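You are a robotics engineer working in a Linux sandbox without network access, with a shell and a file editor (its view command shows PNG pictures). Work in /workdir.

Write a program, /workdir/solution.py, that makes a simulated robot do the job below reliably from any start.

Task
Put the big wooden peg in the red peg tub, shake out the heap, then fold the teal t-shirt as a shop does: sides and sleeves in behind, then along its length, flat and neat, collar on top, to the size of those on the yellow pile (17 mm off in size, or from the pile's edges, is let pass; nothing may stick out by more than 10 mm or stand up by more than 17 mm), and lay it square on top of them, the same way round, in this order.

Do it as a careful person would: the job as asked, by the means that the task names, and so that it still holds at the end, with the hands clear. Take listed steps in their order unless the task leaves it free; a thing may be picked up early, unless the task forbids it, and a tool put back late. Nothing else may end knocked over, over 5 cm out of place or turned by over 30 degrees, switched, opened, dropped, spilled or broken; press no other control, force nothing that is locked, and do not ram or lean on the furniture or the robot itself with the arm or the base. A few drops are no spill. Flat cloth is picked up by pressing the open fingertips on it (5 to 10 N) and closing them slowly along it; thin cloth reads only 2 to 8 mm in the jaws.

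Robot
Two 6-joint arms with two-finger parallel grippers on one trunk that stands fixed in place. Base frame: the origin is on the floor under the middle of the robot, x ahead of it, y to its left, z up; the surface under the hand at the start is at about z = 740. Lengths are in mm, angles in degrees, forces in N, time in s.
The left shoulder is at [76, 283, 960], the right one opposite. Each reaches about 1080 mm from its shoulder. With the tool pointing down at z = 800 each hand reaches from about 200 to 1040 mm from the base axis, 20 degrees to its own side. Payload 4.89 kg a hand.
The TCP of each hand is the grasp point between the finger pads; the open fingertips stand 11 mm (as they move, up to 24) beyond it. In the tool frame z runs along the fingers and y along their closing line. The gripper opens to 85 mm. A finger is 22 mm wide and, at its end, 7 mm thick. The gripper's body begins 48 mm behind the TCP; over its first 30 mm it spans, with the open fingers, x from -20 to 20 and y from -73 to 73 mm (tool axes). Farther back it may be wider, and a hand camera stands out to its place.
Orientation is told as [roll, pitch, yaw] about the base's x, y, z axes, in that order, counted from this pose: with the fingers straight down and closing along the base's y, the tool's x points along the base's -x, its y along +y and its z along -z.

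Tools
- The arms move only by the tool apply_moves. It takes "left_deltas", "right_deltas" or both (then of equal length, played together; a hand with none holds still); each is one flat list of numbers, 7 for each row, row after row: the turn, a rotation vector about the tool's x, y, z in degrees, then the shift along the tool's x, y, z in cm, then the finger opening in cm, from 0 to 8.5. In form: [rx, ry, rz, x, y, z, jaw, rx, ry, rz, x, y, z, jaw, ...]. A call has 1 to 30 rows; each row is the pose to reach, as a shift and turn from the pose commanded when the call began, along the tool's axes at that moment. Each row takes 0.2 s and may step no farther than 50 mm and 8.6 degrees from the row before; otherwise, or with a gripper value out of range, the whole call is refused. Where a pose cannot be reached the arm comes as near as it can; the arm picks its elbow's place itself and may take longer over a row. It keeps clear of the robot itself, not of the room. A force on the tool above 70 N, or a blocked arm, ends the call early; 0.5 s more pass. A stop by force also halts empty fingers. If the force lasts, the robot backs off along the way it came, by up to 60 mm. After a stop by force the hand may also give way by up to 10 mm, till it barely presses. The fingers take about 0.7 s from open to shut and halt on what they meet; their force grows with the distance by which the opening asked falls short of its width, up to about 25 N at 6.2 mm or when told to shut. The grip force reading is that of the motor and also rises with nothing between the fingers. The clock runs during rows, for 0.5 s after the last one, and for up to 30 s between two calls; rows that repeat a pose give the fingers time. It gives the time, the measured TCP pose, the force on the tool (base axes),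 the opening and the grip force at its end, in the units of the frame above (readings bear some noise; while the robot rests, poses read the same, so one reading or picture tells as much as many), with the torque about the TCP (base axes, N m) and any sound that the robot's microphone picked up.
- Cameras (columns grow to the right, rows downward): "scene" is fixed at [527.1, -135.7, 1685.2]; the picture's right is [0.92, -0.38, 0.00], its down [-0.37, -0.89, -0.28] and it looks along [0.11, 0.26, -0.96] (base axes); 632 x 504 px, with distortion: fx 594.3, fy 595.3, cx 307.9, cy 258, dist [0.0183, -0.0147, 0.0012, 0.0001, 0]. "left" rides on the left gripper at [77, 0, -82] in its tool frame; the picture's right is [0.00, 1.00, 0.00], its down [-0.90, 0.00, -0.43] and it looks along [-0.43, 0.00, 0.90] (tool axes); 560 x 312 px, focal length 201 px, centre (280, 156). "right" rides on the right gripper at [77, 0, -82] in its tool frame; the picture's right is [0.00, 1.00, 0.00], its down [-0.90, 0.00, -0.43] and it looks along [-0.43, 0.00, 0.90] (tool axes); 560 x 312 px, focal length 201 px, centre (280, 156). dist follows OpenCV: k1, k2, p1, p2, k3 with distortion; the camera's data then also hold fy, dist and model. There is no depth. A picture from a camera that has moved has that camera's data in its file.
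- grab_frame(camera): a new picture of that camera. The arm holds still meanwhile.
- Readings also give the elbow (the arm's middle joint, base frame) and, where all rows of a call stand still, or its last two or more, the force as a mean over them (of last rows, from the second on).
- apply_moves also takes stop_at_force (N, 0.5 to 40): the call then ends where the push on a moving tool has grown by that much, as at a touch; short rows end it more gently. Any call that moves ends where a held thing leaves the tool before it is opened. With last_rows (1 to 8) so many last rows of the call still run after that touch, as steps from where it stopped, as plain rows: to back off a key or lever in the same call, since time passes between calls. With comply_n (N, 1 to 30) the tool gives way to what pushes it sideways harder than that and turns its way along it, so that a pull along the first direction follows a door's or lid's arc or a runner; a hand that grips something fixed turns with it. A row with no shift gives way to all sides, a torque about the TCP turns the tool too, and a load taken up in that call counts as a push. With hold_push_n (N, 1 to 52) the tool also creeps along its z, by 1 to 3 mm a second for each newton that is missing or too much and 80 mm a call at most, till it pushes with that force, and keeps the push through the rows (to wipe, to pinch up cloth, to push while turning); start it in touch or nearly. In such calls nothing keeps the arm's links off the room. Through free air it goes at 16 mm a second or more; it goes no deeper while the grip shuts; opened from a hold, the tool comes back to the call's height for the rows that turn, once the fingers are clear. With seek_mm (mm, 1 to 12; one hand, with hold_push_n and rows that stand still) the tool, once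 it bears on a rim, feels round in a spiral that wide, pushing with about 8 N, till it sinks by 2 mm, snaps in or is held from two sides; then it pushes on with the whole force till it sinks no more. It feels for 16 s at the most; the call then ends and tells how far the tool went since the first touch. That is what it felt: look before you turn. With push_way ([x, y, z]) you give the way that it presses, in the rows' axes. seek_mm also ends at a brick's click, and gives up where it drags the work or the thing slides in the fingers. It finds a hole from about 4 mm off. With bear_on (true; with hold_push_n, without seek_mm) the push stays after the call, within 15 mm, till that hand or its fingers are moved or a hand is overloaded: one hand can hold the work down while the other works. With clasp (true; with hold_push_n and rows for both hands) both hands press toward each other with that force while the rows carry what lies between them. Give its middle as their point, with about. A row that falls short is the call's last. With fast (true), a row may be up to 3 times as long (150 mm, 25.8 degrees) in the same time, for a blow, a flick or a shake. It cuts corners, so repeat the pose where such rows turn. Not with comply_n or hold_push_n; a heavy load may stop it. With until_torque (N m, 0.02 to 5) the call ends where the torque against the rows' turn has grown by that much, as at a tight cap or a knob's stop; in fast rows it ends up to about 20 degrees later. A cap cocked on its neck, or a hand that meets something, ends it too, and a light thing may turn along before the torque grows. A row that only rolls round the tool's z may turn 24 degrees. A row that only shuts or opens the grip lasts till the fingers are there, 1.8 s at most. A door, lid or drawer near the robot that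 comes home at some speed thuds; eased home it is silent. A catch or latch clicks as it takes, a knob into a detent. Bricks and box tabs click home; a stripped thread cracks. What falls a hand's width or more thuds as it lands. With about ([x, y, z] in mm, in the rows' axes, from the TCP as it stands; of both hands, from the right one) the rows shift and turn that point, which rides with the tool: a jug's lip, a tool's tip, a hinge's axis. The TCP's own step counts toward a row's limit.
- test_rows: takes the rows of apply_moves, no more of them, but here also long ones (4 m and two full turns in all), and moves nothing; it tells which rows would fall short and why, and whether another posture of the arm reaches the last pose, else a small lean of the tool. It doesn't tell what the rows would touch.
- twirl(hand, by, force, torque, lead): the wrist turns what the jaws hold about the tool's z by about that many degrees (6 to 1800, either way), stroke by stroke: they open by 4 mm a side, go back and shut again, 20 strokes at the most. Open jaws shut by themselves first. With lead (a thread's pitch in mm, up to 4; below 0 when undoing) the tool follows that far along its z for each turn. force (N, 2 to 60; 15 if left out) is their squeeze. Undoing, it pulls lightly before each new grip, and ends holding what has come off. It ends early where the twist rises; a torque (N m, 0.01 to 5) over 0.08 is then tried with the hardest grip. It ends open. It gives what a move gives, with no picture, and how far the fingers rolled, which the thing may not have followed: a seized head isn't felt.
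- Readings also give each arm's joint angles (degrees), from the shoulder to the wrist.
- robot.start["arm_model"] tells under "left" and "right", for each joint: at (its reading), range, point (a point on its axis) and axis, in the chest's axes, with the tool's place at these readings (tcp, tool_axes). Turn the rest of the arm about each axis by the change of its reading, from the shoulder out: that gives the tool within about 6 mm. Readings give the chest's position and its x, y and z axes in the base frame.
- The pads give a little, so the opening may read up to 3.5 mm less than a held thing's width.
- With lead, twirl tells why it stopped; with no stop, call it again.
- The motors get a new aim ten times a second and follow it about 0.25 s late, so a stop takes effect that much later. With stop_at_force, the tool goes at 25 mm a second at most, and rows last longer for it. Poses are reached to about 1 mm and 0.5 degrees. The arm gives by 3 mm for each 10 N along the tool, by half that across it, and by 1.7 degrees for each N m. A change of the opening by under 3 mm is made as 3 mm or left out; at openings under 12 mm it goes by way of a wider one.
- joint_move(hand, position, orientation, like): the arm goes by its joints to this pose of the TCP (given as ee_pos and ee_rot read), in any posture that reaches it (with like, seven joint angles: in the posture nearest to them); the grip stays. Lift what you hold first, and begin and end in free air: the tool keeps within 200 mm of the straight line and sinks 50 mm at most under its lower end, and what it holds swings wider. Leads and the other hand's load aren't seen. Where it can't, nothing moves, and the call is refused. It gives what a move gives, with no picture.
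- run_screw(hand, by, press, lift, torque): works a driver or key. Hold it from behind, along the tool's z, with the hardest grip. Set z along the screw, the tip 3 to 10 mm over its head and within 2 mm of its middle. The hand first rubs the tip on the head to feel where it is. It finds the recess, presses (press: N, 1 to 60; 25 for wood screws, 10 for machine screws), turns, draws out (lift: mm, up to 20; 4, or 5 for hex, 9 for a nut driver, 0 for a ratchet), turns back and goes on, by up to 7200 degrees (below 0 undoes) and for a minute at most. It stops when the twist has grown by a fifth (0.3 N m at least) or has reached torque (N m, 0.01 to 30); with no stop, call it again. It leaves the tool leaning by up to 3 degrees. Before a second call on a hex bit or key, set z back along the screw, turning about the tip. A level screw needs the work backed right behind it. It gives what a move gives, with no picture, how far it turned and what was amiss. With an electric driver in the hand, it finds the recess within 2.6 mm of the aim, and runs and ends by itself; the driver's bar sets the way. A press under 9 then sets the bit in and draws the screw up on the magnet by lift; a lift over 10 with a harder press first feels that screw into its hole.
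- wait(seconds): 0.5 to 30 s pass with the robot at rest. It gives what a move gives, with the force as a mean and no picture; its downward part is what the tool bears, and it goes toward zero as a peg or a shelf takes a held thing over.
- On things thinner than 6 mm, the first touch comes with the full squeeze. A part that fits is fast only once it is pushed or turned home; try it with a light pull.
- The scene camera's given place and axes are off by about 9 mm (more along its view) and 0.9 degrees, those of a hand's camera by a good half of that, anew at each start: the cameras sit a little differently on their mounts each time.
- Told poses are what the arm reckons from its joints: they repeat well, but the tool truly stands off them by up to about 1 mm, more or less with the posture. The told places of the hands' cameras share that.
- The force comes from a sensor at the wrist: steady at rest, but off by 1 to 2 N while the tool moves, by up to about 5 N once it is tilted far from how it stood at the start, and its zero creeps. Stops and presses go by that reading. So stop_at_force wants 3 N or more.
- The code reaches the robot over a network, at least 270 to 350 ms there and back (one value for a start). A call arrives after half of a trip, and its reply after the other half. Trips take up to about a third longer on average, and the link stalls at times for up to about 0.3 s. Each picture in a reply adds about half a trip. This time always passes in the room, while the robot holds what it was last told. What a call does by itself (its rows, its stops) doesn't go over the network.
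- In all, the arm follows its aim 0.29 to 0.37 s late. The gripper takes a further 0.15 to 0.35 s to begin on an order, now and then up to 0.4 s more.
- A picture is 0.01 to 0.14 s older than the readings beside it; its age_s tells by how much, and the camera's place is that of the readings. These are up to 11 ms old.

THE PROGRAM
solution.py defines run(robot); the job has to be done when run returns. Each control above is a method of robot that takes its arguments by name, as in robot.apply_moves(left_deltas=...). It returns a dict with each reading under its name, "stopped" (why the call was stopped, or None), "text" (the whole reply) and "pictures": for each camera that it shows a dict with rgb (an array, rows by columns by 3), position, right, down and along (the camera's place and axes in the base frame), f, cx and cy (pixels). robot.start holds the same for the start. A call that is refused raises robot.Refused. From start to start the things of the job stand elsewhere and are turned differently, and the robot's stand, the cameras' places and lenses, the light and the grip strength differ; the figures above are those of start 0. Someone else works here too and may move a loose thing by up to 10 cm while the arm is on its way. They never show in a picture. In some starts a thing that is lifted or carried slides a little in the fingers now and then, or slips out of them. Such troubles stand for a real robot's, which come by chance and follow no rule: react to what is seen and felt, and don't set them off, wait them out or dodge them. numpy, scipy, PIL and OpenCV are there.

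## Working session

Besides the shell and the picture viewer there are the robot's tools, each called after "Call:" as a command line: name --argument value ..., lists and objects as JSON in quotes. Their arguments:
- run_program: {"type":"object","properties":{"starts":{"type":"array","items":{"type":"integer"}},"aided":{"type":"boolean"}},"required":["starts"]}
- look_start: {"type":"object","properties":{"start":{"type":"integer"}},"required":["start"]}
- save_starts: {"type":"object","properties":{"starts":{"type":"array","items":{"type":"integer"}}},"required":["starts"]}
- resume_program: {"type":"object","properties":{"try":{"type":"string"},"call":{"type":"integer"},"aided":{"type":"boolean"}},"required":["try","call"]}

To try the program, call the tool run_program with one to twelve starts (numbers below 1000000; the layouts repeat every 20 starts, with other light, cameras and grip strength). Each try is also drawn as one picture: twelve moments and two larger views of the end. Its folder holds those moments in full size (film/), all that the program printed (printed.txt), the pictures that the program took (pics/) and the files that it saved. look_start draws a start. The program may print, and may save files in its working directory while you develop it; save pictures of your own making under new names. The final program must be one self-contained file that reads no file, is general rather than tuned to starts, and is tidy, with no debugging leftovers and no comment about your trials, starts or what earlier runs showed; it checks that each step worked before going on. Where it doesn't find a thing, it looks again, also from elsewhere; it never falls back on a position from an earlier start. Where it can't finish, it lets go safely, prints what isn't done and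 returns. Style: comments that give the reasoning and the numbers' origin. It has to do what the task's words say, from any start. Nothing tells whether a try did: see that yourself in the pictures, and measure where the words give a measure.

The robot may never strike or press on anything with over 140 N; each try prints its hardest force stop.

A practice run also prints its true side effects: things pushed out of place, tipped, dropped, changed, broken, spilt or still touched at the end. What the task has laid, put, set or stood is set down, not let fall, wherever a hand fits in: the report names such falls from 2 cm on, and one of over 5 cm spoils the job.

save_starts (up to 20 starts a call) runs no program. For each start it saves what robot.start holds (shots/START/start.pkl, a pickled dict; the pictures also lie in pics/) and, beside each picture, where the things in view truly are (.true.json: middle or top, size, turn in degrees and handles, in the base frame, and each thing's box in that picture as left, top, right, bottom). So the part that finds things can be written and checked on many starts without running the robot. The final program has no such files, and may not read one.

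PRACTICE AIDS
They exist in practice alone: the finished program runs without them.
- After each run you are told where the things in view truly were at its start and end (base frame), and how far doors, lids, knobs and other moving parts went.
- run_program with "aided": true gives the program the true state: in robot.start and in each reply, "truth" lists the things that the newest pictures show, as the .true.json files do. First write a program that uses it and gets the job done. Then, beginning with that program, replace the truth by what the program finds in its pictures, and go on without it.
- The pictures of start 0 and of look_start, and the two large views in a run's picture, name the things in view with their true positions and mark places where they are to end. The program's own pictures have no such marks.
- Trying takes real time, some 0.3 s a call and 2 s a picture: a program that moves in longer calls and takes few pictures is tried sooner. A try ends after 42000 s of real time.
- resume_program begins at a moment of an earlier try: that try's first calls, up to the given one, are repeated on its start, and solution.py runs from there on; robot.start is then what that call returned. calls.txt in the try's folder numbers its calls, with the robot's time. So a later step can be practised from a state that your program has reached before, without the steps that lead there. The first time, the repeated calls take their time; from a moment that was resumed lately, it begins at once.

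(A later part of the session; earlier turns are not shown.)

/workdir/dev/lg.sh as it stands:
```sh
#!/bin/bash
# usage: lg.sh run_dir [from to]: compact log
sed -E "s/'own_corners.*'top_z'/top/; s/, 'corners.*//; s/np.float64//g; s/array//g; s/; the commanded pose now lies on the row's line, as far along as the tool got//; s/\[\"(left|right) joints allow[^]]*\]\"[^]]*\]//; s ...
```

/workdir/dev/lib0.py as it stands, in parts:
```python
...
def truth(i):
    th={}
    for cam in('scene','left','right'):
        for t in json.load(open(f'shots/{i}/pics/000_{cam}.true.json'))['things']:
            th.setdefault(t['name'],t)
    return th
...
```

Call:
run_program --starts '[181,182,183,186,187,188,189,190,191,192,196,197]' --aided true

```text
start 181: the program ran to its end; ended at 265 s after 128 calls; force stops 0; side effects: none; picture: runs/016_start181/film.png
truly, at the start (base frame, mm): big wooden peg middle [571.0, 235.0, 748.0], turned 60.0 degrees; tub top [701.0, 423.0, 744.0], turned -68.0 degrees; teal t-shirt middle [709.0, 2.0, 772.0], its own corners (two of the hem, then the upper outer ends) [[705.0, 81.0, 741.0], [713.0, 9.0, 741.0], [611.0, -48.0, 741.0], [786.0, 57.0, 741.0]], the middle of its top edge [687.0, -82.0, 745.0], 20% lying open; red peg tub middle [701.0, 423.0, 760.0], turned -68.0 degrees; folded yellow t-shirt middle [683.0, -363.0, 781.0], turned -100.0 degrees; folded yellow t-shirt middle [677.0, -368.0, 760.0], turned -103.0 degrees
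truly, at the end (base frame, mm): big wooden peg middle [701.0, 423.0, 752.0], turned 22.0 degrees; tub top [701.0, 423.0, 744.0], turned -68.0 degrees; teal t-shirt middle [683.0, -365.0, 807.0], its own corners (two of the hem, then the upper outer ends) [[778.0, -363.0, 823.0], [775.0, -390.0, 810.0], [694.0, -285.0, 800.0], [675.0, -407.0, 804.0]], the middle of its top edge [778.0, -383.0, 821.0], 22% lying open; folded yellow t-shirt middle [683.0, -363.0, 781.0], turned -100.0 degrees; folded yellow t-shirt middle [677.0, -368.0, 760.0], turned -103.0 degrees; airing board middle [681.0, -368.0, 745.0], turned -102.0 degrees; red peg tub middle [701.0, 423.0, 760.0], turned -68.0 degrees
[119,114,106] [84,91,90] [74,79,80,79,77,71,71] [79,80,82,82,81,79,76] 831.0

start 182: the program ran to its end; ended at 290 s after 144 calls; force stops 0; side effects: none; picture: runs/016_start182/film.png
truly, at the start (base frame, mm): big wooden peg middle [476.0, 229.0, 748.0], turned -119.0 degrees; tub top [551.0, 404.0, 744.0], turned -89.0 degrees; teal t-shirt middle [609.0, 2.0, 772.0], its own corners (two of the hem, then the upper outer ends) [[605.0, 81.0, 741.0], [613.0, 9.0, 741.0], [511.0, -48.0, 741.0], [686.0, 57.0, 741.0]], the middle of its top edge [587.0, -82.0, 745.0], 20% lying open; red peg tub middle [551.0, 404.0, 760.0], turned -89.0 degrees; folded yellow t-shirt middle [555.0, -330.0, 781.0], turned -77.0 degrees; folded yellow t-shirt middle [551.0, -337.0, 760.0], turned -79.0 degrees; airing board middle [555.0, -335.0, 745.0], turned -78.0 degrees
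truly, at the end (base frame, mm): big wooden peg middle [550.0, 401.0, 752.0], turned -178.0 degrees; tub top [551.0, 404.0, 744.0], turned -89.0 degrees; teal t-shirt middle [533.0, -328.0, 808.0], its own corners (two of the hem, then the upper outer ends) [[623.0, -292.0, 806.0], [639.0, -418.0, 807.0], [525.0, -269.0, 813.0], [544.0, -366.0, 806.0]], the middle of its top edge [626.0, -310.0, 806.0], 26% lying open; folded yellow t-shirt middle [556.0, -330.0, 781.0], turned -77.0 degrees; folded yellow t-shirt middle [551.0, -337.0, 760.0], turned -79.0 degrees; airing board middle [555.0, -335.0, 745.0], turned -78.0 degrees; red peg tub middle [551.0, 404.0, 760.0], turned -89.0 degrees
[89,89,90] [117,111,97] [96,97,97,97,96,95,93] [88,87,92,92,100,107,85] 833.0

start 183: the program ran to its end; ended at 260 s after 125 calls; force stops 0; side effects: none; picture: runs/016_start183/film.png
truly, at the start (base frame, mm): big wooden peg middle [420.0, 135.0, 748.0], turned -65.0 degrees; tub top [453.0, 322.0, 744.0], turned -95.0 degrees; teal t-shirt middle [541.0, -92.0, 772.0], its own corners (two of the hem, then the upper outer ends) [[545.0, -171.0, 741.0], [536.0, -99.0, 741.0], [639.0, -43.0, 741.0], [464.0, -147.0, 741.0]], the middle of its top edge [563.0, -8.0, 745.0], 20% lying open; red peg tub middle [453.0, 322.0, 760.0], turned -95.0 degrees
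truly, at the end (base frame, mm): big wooden peg middle [455.0, 322.0, 752.0], turned -5.0 degrees; tub top [453.0, 322.0, 744.0], turned -95.0 degrees; teal t-shirt middle [554.0, -480.0, 807.0], its own corners (two of the hem, then the upper outer ends) [[667.0, -485.0, 825.0], [651.0, -513.0, 816.0], [567.0, -409.0, 801.0], [544.0, -533.0, 807.0]], the middle of its top edge [634.0, -513.0, 825.0], 24% lying open; red peg tub middle [453.0, 322.0, 760.0], turned -95.0 degrees; folded yellow t-shirt middle [557.0, -484.0, 781.0], turned -106.0 degrees; folded yellow t-shirt middle [550.0, -488.0, 760.0], turned -109.0 degrees; airing board middle [554.0, -488.0, 745.0], turned -108.0 degrees
[130,117,114] [91,97,95] [88,88,85,82,80,78,85] [73,76,79,79,78,77,73] 841.0

start 186: the program ran to its end; ended at 271 s after 126 calls; force stops 0; side effects: none; picture: runs/016_start186/film.png
truly, at the start (base frame, mm): big wooden peg middle [445.0, 244.0, 748.0], turned -87.0 degrees; tub top [519.0, 401.0, 744.0], turned -91.0 degrees; teal t-shirt middle [559.0, 2.0, 772.0], its own corners (two of the hem, then the upper outer ends) [[555.0, 81.0, 741.0], [563.0, 9.0, 741.0], [461.0, -48.0, 741.0], [636.0, 57.0, 741.0]], the middle of its top edge [537.0, -82.0, 745.0], 20% lying open; red peg tub middle [519.0, 401.0, 760.0], turned -91.0 degrees; folded yellow t-shirt middle [536.0, -334.0, 781.0], turned -68.0 degrees; folded yellow t-shirt middle [533.0, -342.0, 760.0], turned -71.0 degrees; airing board middle [536.0, -339.0, 745.0], turned -69.0 degrees
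truly, at the end (base frame, mm): big wooden peg middle [519.0, 401.0, 752.0], turned -1.0 degrees; tub top [519.0, 401.0, 744.0], turned -91.0 degrees; teal t-shirt middle [515.0, -370.0, 815.0], its own corners (two of the hem, then the upper outer ends) [[499.0, -240.0, 801.0], [618.0, -355.0, 810.0], [545.0, -344.0, 836.0], [544.0, -380.0, 822.0]], the middle of its top edge [568.0, -426.0, 818.0], 25% lying open; folded yellow t-shirt middle [536.0, -334.0, 781.0], turned -68.0 degrees; folded yellow t-shirt middle [533.0, -342.0, 760.0], turned -71.0 degrees; red peg tub middle [519.0, 401.0, 760.0], turned -91.0 degrees; airing board middle [537.0, -339.0, 745.0], turned -69.0 degrees
[81,94,99] [100,135,104] [68,77,80,104,102,96,62] [108,114,112,99,101,99,85] 862.0

start 187: the program ran to its end; ended at 215 s after 97 calls; force stops 0; side effects: none; picture: runs/016_start187/film.png
truly, at the start (base frame, mm): big wooden peg middle [577.0, 138.0, 748.0], turned -91.0 degrees; tub top [721.0, 334.0, 744.0], turned -87.0 degrees; teal t-shirt middle [691.0, -92.0, 772.0], its own corners (two of the hem, then the upper outer ends) [[695.0, -171.0, 741.0], [686.0, -99.0, 741.0], [789.0, -43.0, 741.0], [614.0, -147.0, 741.0]], the middle of its top edge [713.0, -8.0, 745.0], 20% lying open; red peg tub middle [721.0, 334.0, 760.0], turned -87.0 degrees; folded yellow t-shirt middle [673.0, -409.0, 781.0], turned -92.0 degrees; folded yellow t-shirt middle [668.0, -414.0, 760.0], turned -94.0 degrees; airing board middle [672.0, -414.0, 745.0], turned -93.0 degrees
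truly, at the end (base frame, mm): big wooden peg middle [720.0, 334.0, 752.0], turned -177.0 degrees; tub top [721.0, 334.0, 744.0], turned -87.0 degrees; teal t-shirt middle [708.0, 35.0, 748.0], its own corners (two of the hem, then the upper outer ends) [[920.0, 59.0, 750.0], [910.0, 10.0, 767.0], [598.0, 96.0, 760.0], [605.0, 0.0, 756.0]], the middle of its top edge [513.0, 11.0, 742.0], 48% lying open; folded yellow t-shirt middle [673.0, -409.0, 781.0], turned -92.0 degrees; folded yellow t-shirt middle [668.0, -414.0, 760.0], turned -94.0 degrees; airing board middle [672.0, -414.0, 745.0], turned -93.0 degrees; red peg tub middle [721.0, 334.0, 760.0], turned -87.0 degrees
Not done: fold the shirt and lay it on the pile (the hem cannot be pinched).

start 188: the program ran to its end; ended at 259 s after 128 calls; force stops 0; side effects: none; picture: runs/016_start188/film.png
truly, at the start (base frame, mm): big wooden peg middle [463.0, 213.0, 748.0], turned -98.0 degrees; tub top [538.0, 402.0, 744.0], turned -77.0 degrees; teal t-shirt middle [591.0, 8.0, 772.0], its own corners (two of the hem, then the upper outer ends) [[595.0, -71.0, 741.0], [587.0, 1.0, 741.0], [689.0, 57.0, 741.0], [514.0, -47.0, 741.0]], the middle of its top edge [613.0, 92.0, 745.0], 20% lying open; red peg tub middle [538.0, 402.0, 760.0], turned -77.0 degrees; folded yellow t-shirt middle [634.0, -281.0, 781.0], turned -113.0 degrees; folded yellow t-shirt middle [627.0, -284.0, 760.0], turned -116.0 degrees; airing board middle [631.0, -285.0, 745.0], turned -115.0 degrees
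truly, at the end (base frame, mm): tub top [538.0, 402.0, 744.0], turned -77.0 degrees; teal t-shirt middle [622.0, -266.0, 809.0], its own corners (two of the hem, then the upper outer ends) [[726.0, -304.0, 806.0], [707.0, -322.0, 812.0], [642.0, -230.0, 807.0], [606.0, -282.0, 804.0]], the middle of its top edge [707.0, -285.0, 809.0], 23% lying open; red peg tub middle [538.0, 402.0, 760.0], turned -77.0 degrees; folded yellow t-shirt middle [636.0, -276.0, 781.0], turned -115.0 degrees; folded yellow t-shirt middle [628.0, -279.0, 760.0], turned -117.0 degrees; airing board middle [632.0, -278.0, 745.0], turned -116.0 degrees
[108,104,103] [109,105,103] [80,79,79,79,80,80,81] [74,73,74,76,75,75,75] 835.0

start 189: the program ran to its end; ended at 271 s after 125 calls; force stops 0; side effects: none; picture: runs/016_start189/film.png
truly, at the start (base frame, mm): big wooden peg middle [511.0, 241.0, 748.0], turned -89.0 degrees; tub top [671.0, 413.0, 744.0], turned -77.0 degrees; teal t-shirt middle [641.0, 8.0, 772.0], its own corners (two of the hem, then the upper outer ends) [[645.0, -71.0, 741.0], [637.0, 1.0, 741.0], [739.0, 57.0, 741.0], [564.0, -47.0, 741.0]], the middle of its top edge [663.0, 92.0, 745.0], 20% lying open; red peg tub middle [671.0, 413.0, 760.0], turned -77.0 degrees; folded yellow t-shirt middle [676.0, -263.0, 781.0], turned -92.0 degrees; folded yellow t-shirt middle [670.0, -269.0, 760.0], turned -95.0 degrees; airing board middle [675.0, -268.0, 745.0], turned -93.0 degrees
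truly, at the end (base frame, mm): big wooden peg middle [670.0, 413.0, 752.0], turned -167.0 degrees; tub top [671.0, 413.0, 744.0], turned -77.0 degrees; teal t-shirt middle [664.0, -262.0, 807.0], its own corners (two of the hem, then the upper outer ends) [[756.0, -217.0, 813.0], [749.0, -314.0, 813.0], [679.0, -194.0, 799.0], [674.0, -320.0, 806.0]], the middle of its top edge [753.0, -275.0, 810.0], 23% lying open; folded yellow t-shirt middle [677.0, -263.0, 781.0], turned -92.0 degrees; folded yellow t-shirt middle [671.0, -269.0, 760.0], turned -95.0 degrees; red peg tub middle [671.0, 413.0, 760.0], turned -77.0 degrees; airing board middle [675.0, -268.0, 745.0], turned -93.0 degrees
[110,109,107] [100,105,99] [79,79,79,78,77,82,82] [80,81,83,83,82,81,80] 834.0

start 190: the program ran to its end; ended at 281 s after 139 calls; force stops 0; side effects: none; picture: runs/016_start190/film.png
truly, at the start (base frame, mm): big wooden peg middle [537.0, 317.0, 748.0], turned 47.0 degrees; tub top [606.0, 442.0, 744.0], turned -103.0 degrees; teal t-shirt middle [659.0, 52.0, 772.0], its own corners (two of the hem, then the upper outer ends) [[655.0, 131.0, 741.0], [663.0, 59.0, 741.0], [561.0, 2.0, 741.0], [736.0, 107.0, 741.0]], the middle of its top edge [637.0, -32.0, 745.0], 20% lying open; red peg tub middle [606.0, 442.0, 760.0], turned -103.0 degrees; folded yellow t-shirt middle [638.0, -216.0, 781.0], turned -88.0 degrees; folded yellow t-shirt middle [633.0, -222.0, 760.0], turned -91.0 degrees; airing board middle [637.0, -221.0, 745.0], turned -89.0 degrees
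truly, at the end (base frame, mm): big wooden peg middle [607.0, 440.0, 752.0], turned -13.0 degrees; tub top [606.0, 442.0, 744.0], turned -103.0 degrees; teal t-shirt middle [626.0, -214.0, 810.0], its own corners (two of the hem, then the upper outer ends) [[724.0, -169.0, 803.0], [735.0, -239.0, 806.0], [631.0, -172.0, 817.0], [623.0, -243.0, 800.0]], the middle of its top edge [715.0, -195.0, 802.0], 22% lying open; folded yellow t-shirt middle [639.0, -216.0, 781.0], turned -88.0 degrees; red peg tub middle [606.0, 442.0, 760.0], turned -103.0 degrees; folded yellow t-shirt middle [633.0, -222.0, 760.0], turned -91.0 degrees; airing board middle [637.0, -221.0, 745.0], turned -89.0 degrees
[101,101,99] [96,100,101] [73,73,77,81,84,86,86] [76,79,79,79,79,84,84] 839.0

start 191: the program ran to its end; ended at 268 s after 130 calls; force stops 0; side effects: none; picture: runs/016_start191/film.png
truly, at the start (base frame, mm): big wooden peg middle [390.0, 191.0, 748.0], turned 130.0 degrees; tub top [500.0, 391.0, 744.0], turned -84.0 degrees; teal t-shirt middle [541.0, 8.0, 772.0], its own corners (two of the hem, then the upper outer ends) [[545.0, -71.0, 741.0], [537.0, 1.0, 741.0], [639.0, 57.0, 741.0], [464.0, -47.0, 741.0]], the middle of its top edge [563.0, 92.0, 745.0], 20% lying open; red peg tub middle [500.0, 391.0, 760.0], turned -84.0 degrees; folded yellow t-shirt middle [581.0, -279.0, 781.0], turned -87.0 degrees; folded yellow t-shirt middle [576.0, -285.0, 760.0], turned -90.0 degrees; airing board middle [580.0, -284.0, 745.0], turned -88.0 degrees
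truly, at the end (base frame, mm): big wooden peg middle [497.0, 389.0, 752.0], turned -174.0 degrees; tub top [499.0, 391.0, 744.0], turned -84.0 degrees; teal t-shirt middle [560.0, -281.0, 809.0], its own corners (two of the hem, then the upper outer ends) [[661.0, -201.0, 806.0], [663.0, -305.0, 795.0], [565.0, -183.0, 807.0], [555.0, -301.0, 813.0]], the middle of its top edge [656.0, -283.0, 803.0], 23% lying open; folded yellow t-shirt middle [582.0, -279.0, 781.0], turned -87.0 degrees; red peg tub middle [499.0, 391.0, 760.0], turned -84.0 degrees; folded yellow t-shirt middle [576.0, -285.0, 760.0], turned -90.0 degrees; airing board middle [580.0, -284.0, 745.0], turned -88.0 degrees
[95,94,94] [114,109,104] [73,83,102,100,89,90,90] [79,81,81,81,86,88,88] 837.0

start 192: the program ran to its end; ended at 269 s after 125 calls; force stops 0; side effects: none; picture: runs/016_start192/film.png
truly, at the start (base frame, mm): big wooden peg middle [492.0, 115.0, 748.0], turned -82.0 degrees; tub top [571.0, 312.0, 744.0], turned -91.0 degrees; teal t-shirt middle [591.0, -92.0, 772.0], its own corners (two of the hem, then the upper outer ends) [[595.0, -171.0, 741.0], [586.0, -99.0, 741.0], [689.0, -43.0, 741.0], [514.0, -147.0, 741.0]], the middle of its top edge [613.0, -8.0, 745.0], 20% lying open; folded yellow t-shirt middle [575.0, -373.0, 781.0], turned -78.0 degrees; folded yellow t-shirt middle [571.0, -380.0, 760.0], turned -81.0 degrees; airing board middle [575.0, -378.0, 745.0], turned -79.0 degrees; red peg tub middle [571.0, 312.0, 760.0], turned -91.0 degrees
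truly, at the end (base frame, mm): big wooden peg middle [573.0, 311.0, 752.0], turned -2.0 degrees; tub top [571.0, 312.0, 744.0], turned -91.0 degrees; teal t-shirt middle [566.0, -372.0, 808.0], its own corners (two of the hem, then the upper outer ends) [[677.0, -334.0, 820.0], [670.0, -382.0, 816.0], [567.0, -317.0, 806.0], [582.0, -452.0, 805.0]], the middle of its top edge [648.0, -356.0, 811.0], 23% lying open; folded yellow t-shirt middle [576.0, -373.0, 781.0], turned -78.0 degrees; folded yellow t-shirt middle [571.0, -380.0, 760.0], turned -81.0 degrees; red peg tub middle [571.0, 312.0, 760.0], turned -91.0 degrees; airing board middle [575.0, -378.0, 745.0], turned -79.0 degrees
[122,115,110] [94,97,95] [86,85,80,77,77,77,78] [74,77,82,81,79,79,79] 835.0

start 196: the program ran to its end; ended at 268 s after 127 calls; force stops 0; side effects: none; picture: runs/016_start196/film.png
truly, at the start (base frame, mm): big wooden peg middle [497.0, 289.0, 748.0], turned -69.0 degrees; tub top [646.0, 469.0, 744.0], turned -64.0 degrees; teal t-shirt middle [641.0, 58.0, 772.0], its own corners (two of the hem, then the upper outer ends) [[645.0, -21.0, 741.0], [637.0, 51.0, 741.0], [739.0, 107.0, 741.0], [564.0, 3.0, 741.0]], the middle of its top edge [663.0, 142.0, 745.0], 20% lying open; red peg tub middle [646.0, 469.0, 760.0], turned -64.0 degrees; folded yellow t-shirt middle [637.0, -271.0, 781.0], turned -71.0 degrees; folded yellow t-shirt middle [634.0, -278.0, 760.0], turned -74.0 degrees; airing board middle [637.0, -276.0, 745.0], turned -72.0 degrees
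truly, at the end (base frame, mm): big wooden peg middle [645.0, 468.0, 752.0], turned -154.0 degrees; tub top [646.0, 469.0, 744.0], turned -64.0 degrees; teal t-shirt middle [622.0, -276.0, 808.0], its own corners (two of the hem, then the upper outer ends) [[718.0, -201.0, 821.0], [721.0, -259.0, 815.0], [597.0, -216.0, 817.0], [655.0, -336.0, 808.0]], the middle of its top edge [703.0, -251.0, 815.0], 25% lying open; folded yellow t-shirt middle [637.0, -271.0, 781.0], turned -71.0 degrees; folded yellow t-shirt middle [634.0, -278.0, 760.0], turned -74.0 degrees; airing board middle [637.0, -276.0, 745.0], turned -72.0 degrees; red peg tub middle [646.0, 469.0, 760.0], turned -64.0 degrees
[115,113,109] [102,103,97] [82,82,82,83,82,82,77] [81,82,80,82,82,82,81] 834.0

start 197: the program ran to its end; ended at 262 s after 127 calls; force stops 0; side effects: none; picture: runs/016_start197/film.png
truly, at the start (base frame, mm): big wooden peg middle [502.0, 260.0, 748.0], turned 26.0 degrees; tub top [650.0, 463.0, 744.0], turned -118.0 degrees; teal t-shirt middle [641.0, 58.0, 772.0], its own corners (two of the hem, then the upper outer ends) [[645.0, -21.0, 741.0], [637.0, 51.0, 741.0], [739.0, 107.0, 741.0], [564.0, 3.0, 741.0]], the middle of its top edge [663.0, 142.0, 745.0], 20% lying open; folded yellow t-shirt middle [673.0, -226.0, 781.0], turned -82.0 degrees; folded yellow t-shirt middle [669.0, -232.0, 760.0], turned -85.0 degrees; airing board middle [673.0, -231.0, 745.0], turned -84.0 degrees; red peg tub middle [650.0, 463.0, 760.0], turned -118.0 degrees
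truly, at the end (base frame, mm): big wooden peg middle [652.0, 462.0, 752.0], turned -28.0 degrees; tub top [650.0, 463.0, 744.0], turned -118.0 degrees; teal t-shirt middle [660.0, -231.0, 807.0], its own corners (two of the hem, then the upper outer ends) [[755.0, -192.0, 815.0], [759.0, -256.0, 814.0], [660.0, -143.0, 801.0], [687.0, -291.0, 811.0]], the middle of its top edge [748.0, -220.0, 824.0], 23% lying open; folded yellow t-shirt middle [674.0, -226.0, 781.0], turned -82.0 degrees; folded yellow t-shirt middle [669.0, -232.0, 760.0], turned -85.0 degrees; red peg tub middle [650.0, 463.0, 760.0], turned -118.0 degrees; airing board middle [673.0, -231.0, 745.0], turned -84.0 degrees
[105,108,107] [111,107,100] [72,75,83,84,72,72,75] [86,86,83,81,82,83,84] 836.0
```

```bash
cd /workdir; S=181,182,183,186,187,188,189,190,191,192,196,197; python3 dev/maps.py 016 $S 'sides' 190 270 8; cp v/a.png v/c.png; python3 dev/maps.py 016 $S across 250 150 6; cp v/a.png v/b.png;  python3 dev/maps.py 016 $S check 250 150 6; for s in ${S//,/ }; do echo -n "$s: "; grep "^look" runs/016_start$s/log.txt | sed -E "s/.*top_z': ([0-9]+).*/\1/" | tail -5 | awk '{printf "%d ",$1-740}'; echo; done
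```

```text
181: 19 29 31 43 91 
182: 26 38 46 48 93 
183: 20 23 30 38 101 
186: 25 31 38 39 122 
187: 111 27 33 33 32 
188: 16 28 33 41 95 
189: 15 35 35 43 94 
190: 30 45 45 43 99 
191: 16 27 31 49 97 
192: 16 39 38 42 95 
196: 17 30 33 46 94 
197: 17 34 38 40 96 
```

View /workdir/v/c.png

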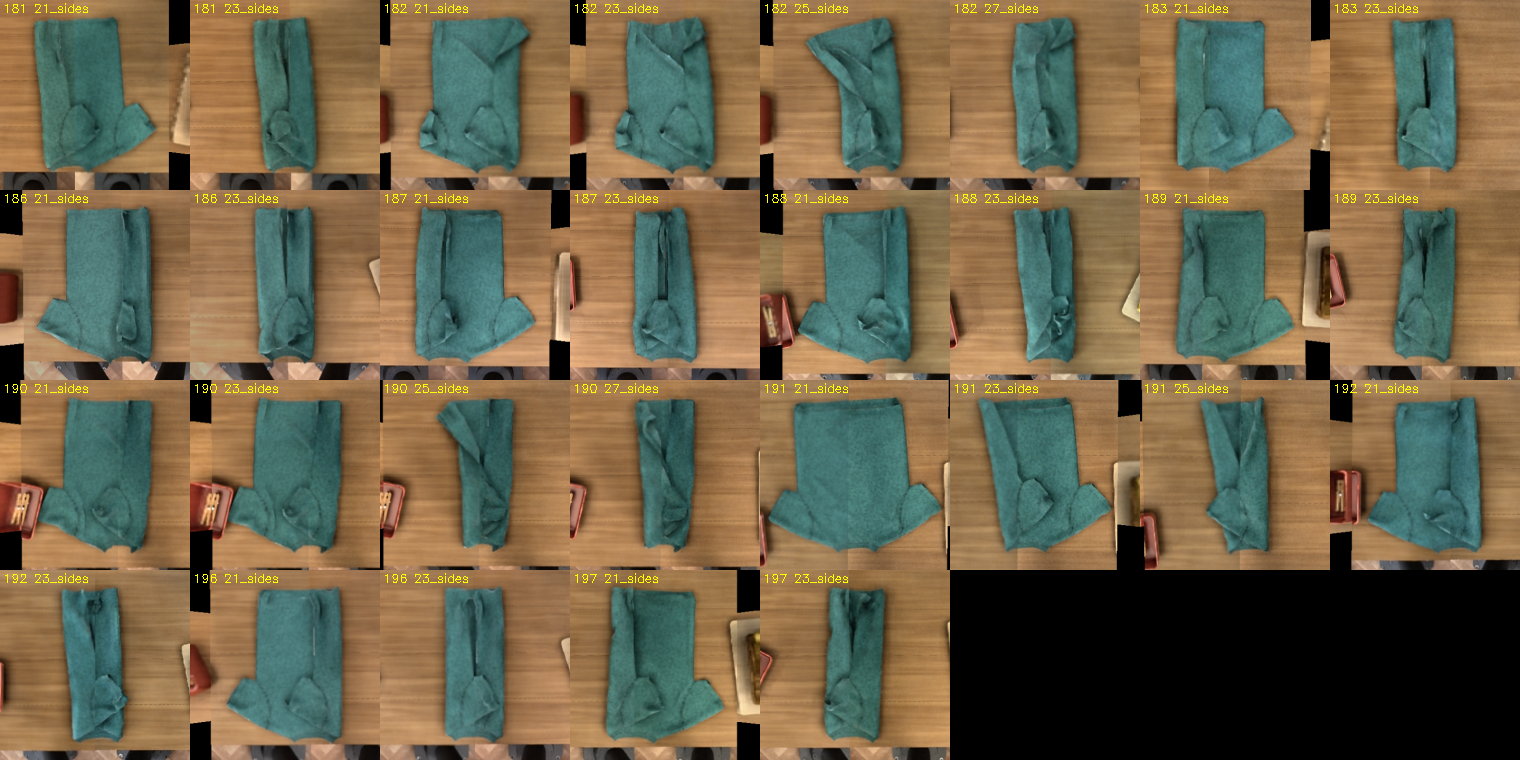

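View /workdir/v/b.png

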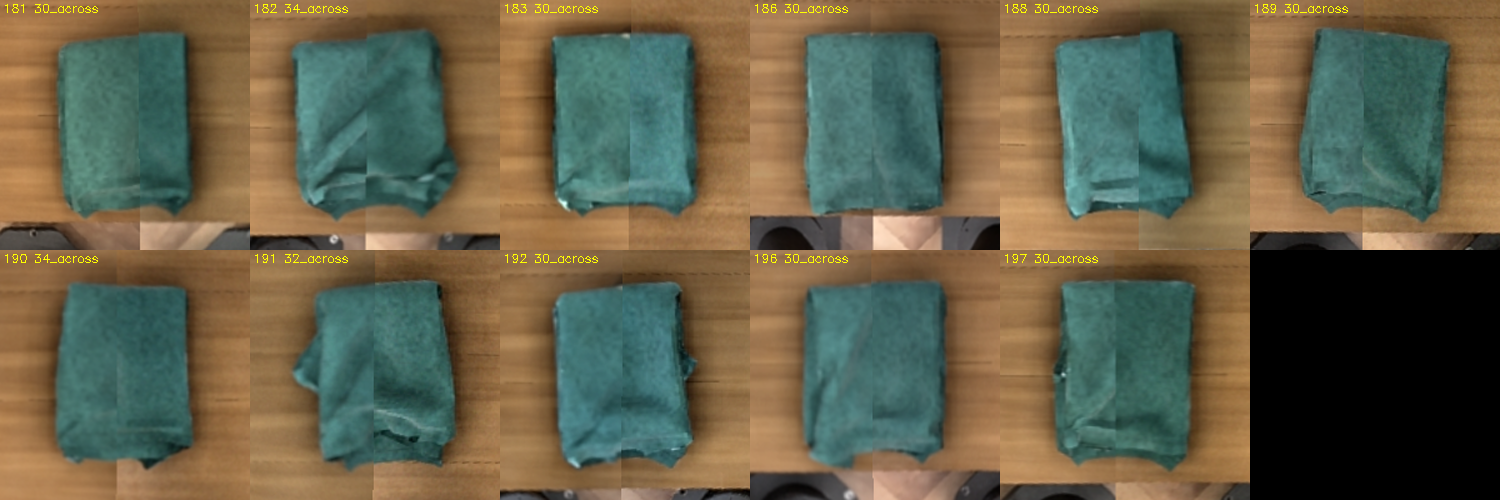

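View /workdir/v/a.png

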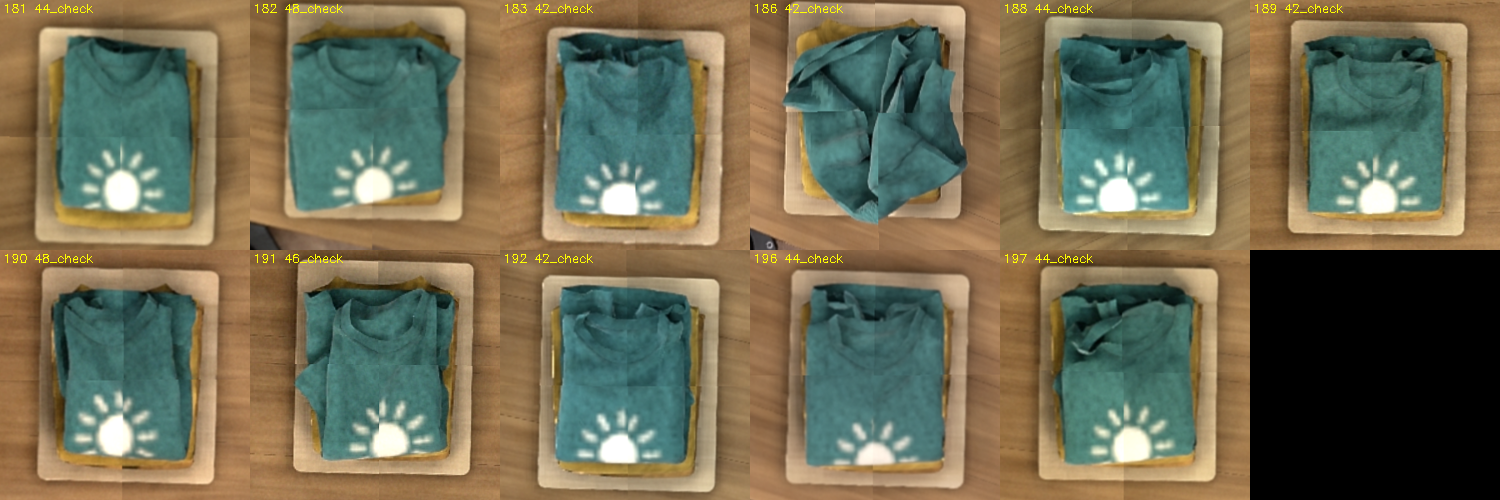

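```bash
cd /workdir && python3 - <<'EOF'
import glob,cv2,numpy as np,json
rows=[]
for s in (181,196,188,197):
    r=[]
    for tag in ('hang','laid','open'):
        for h in ('left','right'):
            f=glob.glob(f'runs/016_start{s}/*_{tag}_{h}.png')[0]; im=cv2.imread(f)[60:312,155:405]
            im=np.clip(im*(100/np.median(im[...,1])),0,255).astype(np.uint8); cv2.putText(im,f'{s} {tag} {h}',(3,14),0,0.5,(0,255,255),1); r.append(im)
    rows.append(np.hstack(r))
cv2.imwrite('v/a.png',np.vstack(rows))
import sys; sys.path.insert(0,'dev'); import lib0
T=lib0.truth(11)
for k in ('folded yellow t-shirt','airing board','teal t-shirt'): print(T[k])
EOF
for s in 186 187 191 190; do echo == $s; W=190 dev/lg.sh runs/016_start$s | grep -A40 "== sides" | grep -v "^look\|carried" | head -22; done
```

```text
{'name': 'folded yellow t-shirt', 'centre': [581.0, -279.0, 781.0], 'size': [189.0, 229.0, 21.0], 'yaw': -87.0, 'tilt': 0, 'foot_top_z': [771.0, 791.0], 'box': [6, 277, 123, 401]}
{'name': 'airing board', 'centre': [580.0, -284.0, 745.0], 'size': [230.0, 270.0, 10.0], 'yaw': -88.0, 'tilt': 0, 'foot_top_z': [740.0, 750.0], 'box': [-10, 266, 149, 424]}
{'name': 'teal t-shirt', 'centre': [541.0, 8.0, 772.0], 'corners': [[658.0, 55.0, 748.0], [585.0, 106.0, 742.0], [441.0, -63.0, 743.0], [489.0, -93.0, 743.0]], 'top_z': 851.0, 'own_corners': [[545.0, -71.0, 741.0], [537.0, 1.0, 741.0], [639.0, 57.0, 741.0], [464.0, -47.0, 741.0]], 'lies_open': 0.2, 'neck': [563.0, 92.0, 745.0], 'box': [176, 294, 278, 418]}
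== 186
== sides 148.8
fold side -1 0 [114. 167.] [(([ 717.,-107., 742.]),1,([0.,0.]),([  1.,-30.])),(([ 447.,-139., 742.]),1,([0.,0.]),([  1.,-30.]))]
    pinched t 156.9 w1379 | l [717,-91,740] y1 l[0,0] F[-1.6,-2.1,7.8] gap 3.9 | r [446,-123,741] y1 l[0,0] F[0.3,-2.4,7.6] gap 5.1 clr 101
profile [334.7  36.3] 1.4 ends [438,438,441] [172,215,250,244,225,208,165,165,164,163,164,162,161,160] [73,73,74,74,74,73,74,75,75,74,75,74,74,72]
fold side 1 72 [120. 226.] [(([716.,201.,742.]),1,([ 0.,-0.]),([-1.,30.])),(([449.,283.,742.]),1,([ 0.,-0.]),([ 5.,30.]))]
    pinched t 178.1 w1626 | l [450,268,741] y1 l[0,0] F[-1.3,0.4,4.5] gap 2.3 | r [717,185,740] y1 l[0,0] F[-0.2,1.9,6.1] gap 2.7 clr 135
profile [338.3  40. ] 1.4 ends [441,437,439] [83,81,80,81,83,83,84,85,86,87,87,86,85,83] [74,74,75,75,75,75,75,76,77,78,79,78,77,76]
== across 204.3
    pinched t 211.1 w1926 | l [757,111,743] y-89 l[0,-8] F[1.5,0.9,7.3] gap 3.9 | r [759,-4,743] y91 l[0,8] F[2,-0.3,6.3] gap 5.5 clr 60
profile [338.2  43.5] 1.4 ends [217,216,216] [84,84,80,81,81,81] [80,80,81,81,81,79]
== pile 233.7
bite 48 hem 24 83 81 39
    pinched t 240 w2279 | l [382,107,747] y-89 l[14,-8] F[-2.4,0.1,2.6] gap 3.1 | r [385,-12,745] y91 l[14,8] F[-2.3,-0.2,7] gap 7.4 clr 63
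== check 257.8
FINAL {'far': [81,94,99],'near': [100,135,104],'left': [68,77,80,104,102,96,62],'right': [108,114,112,99,101,99,85],'top': 862.0}
== 187
== sides 140.2
fold side 1 936 [115. 182.] [(([879.,169.,742.]),1,([ 0.,-0.]),([17.,30.])),(([608.,216.,744.]),1,([12., 0.]),([11.,30.]))]
    pinched t 150.7 w1324 | l [880,153,740] y1 l[0,0] F[-0.8,3,8.2] gap 2.4 | r [609,201,743] y1 l[12,0] F[0.9,1.7,6.8] gap 6 clr 66
profile [503.7  13.4] 1.3 ends [435,428,425] [91,91,90,89,86,86,87,86,84,82,78,73,67] [185,232,247,240,219,162,161,162,162,162,162,162,161]
fold side -1 3060 [115. 223.] [(([ 862.,-134., 742.]),1,([0.,0.]),([ 19.,-30.])),(([ 624.,-224., 746.]),1,([24., 1.]),([ 31.,-29.]))]
    pinched t 172.9 w1564 | l [628,-209,744] y1 l[24,1] F[-0.1,-3.4,7.2] gap 1.9 | r [863,-118,740] y1 l[0,0] F[0.4,-2.4,6.6] gap 3.6 clr 60
profile [508.8  14.9] 1.3 ends [423,427,406] [103,106,106,102,98,98,99,98,98,98,97,94,90] [73,73,74,73,71,70,69,67,64,60,57,55,52]
== across 195.5
    pinched t 202.8 w1877 | l [912,95,742] y-88 l[0,-8] F[2.7,-0.9,7.5] gap 3.6 | r [923,-6,745] y82 l[3,24] F[0.6,-0.4,7.9] gap 0 clr 79
MISHAP the hem cannot be pinched
== 191
== sides 138.3
fold side 1 inf [125. 219.] None
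profile [458.7  85.7] 4.2 ends [428,429,427] [164,213,242,237,219,196,153,152,151,151,151,151,148] [183,231,249,242,220,164,164,164,164,164,164,162,161]
    pinched t 149 w1214 | l [565,315,744] y-26 l[-22,10] F[1.2,2.3,6] gap 1.9 | r [519,-314,970] y90 l[0,0] F[0.1,0.4,0.8] gap 84.7 clr 456
fold in left 123 218 -52
profile [460.  86.] 4.2 ends [433,427,426] [62,67,69,71,72,76,78,80,85,88,91,95,101] [183,234,249,242,220,165,164,165,165,164,164,163,161]
fold side -1 5267 [116. 225.] [(([855.,-41.,743.]),4,([4.,0.]),([ 14.,-29.])),(([ 580.,-144., 745.]),-41,([ 12.,-10.]),([ 26.,-28.]))]
    pinched t 168.2 w1441 | l [856,-25,739] y4 l[4,0] F[-1,-2.4,8.3] gap 3 | r [592,-132,743] y-41 l[12,-10] F[0,-1.3,6.4] gap 2.3 clr 127
profile [463.   84.8] 4.2 ends [430,426,433] [65,79,109,109,89,78,79,83,87,91,94,97,102] [61,63,64,65,65,69,73,74,74,74,74,71,72]
== across 194.6
    pinched t 201.7 w1755 | l [871,191,742] y-86 l[0,0] F[2.6,0.4,7.2] gap 2.7 | r [870,67,746] y94 l[-2,28] F[1.2,0.2,5.4] gap 3 clr 92
profile [462.4  93.3] 4.4 ends [217,220,219] [77,75,101,102,82,70] [86,88,87,86,83,81]
== pile 225.4
bite 56 hem 32 78 85 70
    pinched t 234.2 w2218 | l [512,151,744] y-84 l[10,-7] F[-1.9,-1.1,7] gap 6.1 | r [525,35,743] y96 l[7,9] F[2,0.2,9.8] gap 8 clr 62
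== check 253.2
FINAL {'far': [95,94,94],'near': [114,109,104],'left': [73,83,102,100,89,90,90],'right': [79,81,81,81,86,88,88],'top': 837.0}
== 190
== sides 139.7
fold side -1 4379 [115. 221.] [(([860., 10.,743.]),-2,([ 4.,-0.]),([ 24.,-10.])),(([584.,-70.,745.]),-12,([16.,-3.]),([ 6.,-9.]))]
    pinched t 150 w1350 | l [590,-55,743] y-12 l[16,-3] F[0.8,-1.7,6.6] gap 2.1 | r [862,26,741] y-2 l[4,0] F[0.2,-1.9,8.5] gap 3.8 clr 73
profile [483.9 169.9] -2.1 ends [422,429,429] [169,231,230,223,213,163,164,164,164,164,164,162,158] [72,75,77,77,81,83,83,83,81,79,79,79,79]
fold side 1 inf [119. 207.] None
profile [483.3 171.9] -2.1 ends [422,428,430] [166,229,228,221,211,161,162,163,163,162,162,160,157] [74,77,79,79,83,85,85,85,82,81,80,80,80]
    pinched t 172.5 w1584 | l [609,373,741] y78 l[0,0] F[-1.7,1.3,7.1] gap 4.5 | r [521,-229,970] y90 l[0,0] F[0.7,0.5,0.3] gap 85 clr 460
fold in left 119 205 -38
profile [484.8 169.5] -2.1 ends [420,428,429] [51,53,54,57,58,64,68,70,73,98,127,138,120] [72,75,77,76,80,82,82,81,80,79,78,78,78]
    pinched t 192.1 w1822 | l [874,269,740] y-2 l[0,0] F[0.2,2,7.4] gap 2.4 | r [521,-231,970] y90 l[0,0] F[0.2,0.4,-0.3] gap 85 clr 416
fold in left 385 111 56
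profile [484.9 170.3] -2.1 ends [421,428,429] [51,53,54,57,59,65,69,72,74,77,84,88,89] [73,76,78,78,81,83,83,82,80,79,79,78,78]
== across 212.4
    pinched t 219.3 w2059 | l [889,223,743] y-89 l[0,0] F[1.6,-0.9,6.3] gap 4.5 | r [890,101,747] y81 l[4,28] F[3.2,-0.1,7.7] gap 5.6 clr 89
profile [484.3 153.2] 0.9 ends [221,216,215] [82,80,80,78,75,71] [80,79,77,75,76,78]
== pile 241.8
bite 53 hem 29 80 82 54
    pinched t 250.1 w2487 | l [537,213,744] y-91 l[10,-8] F[1.1,1.2,8.5] gap 8 | r [535,97,744] y89 l[10,8] F[0.1,0.1,6.3] gap 6.3 clr 61
== check 268.7
FINAL {'far': [101,101,99],'near': [96,100,101],'left': [73,73,77,81,84,86,86],'right': [76,79,79,79,79,84,84],'top': 839.0}
```

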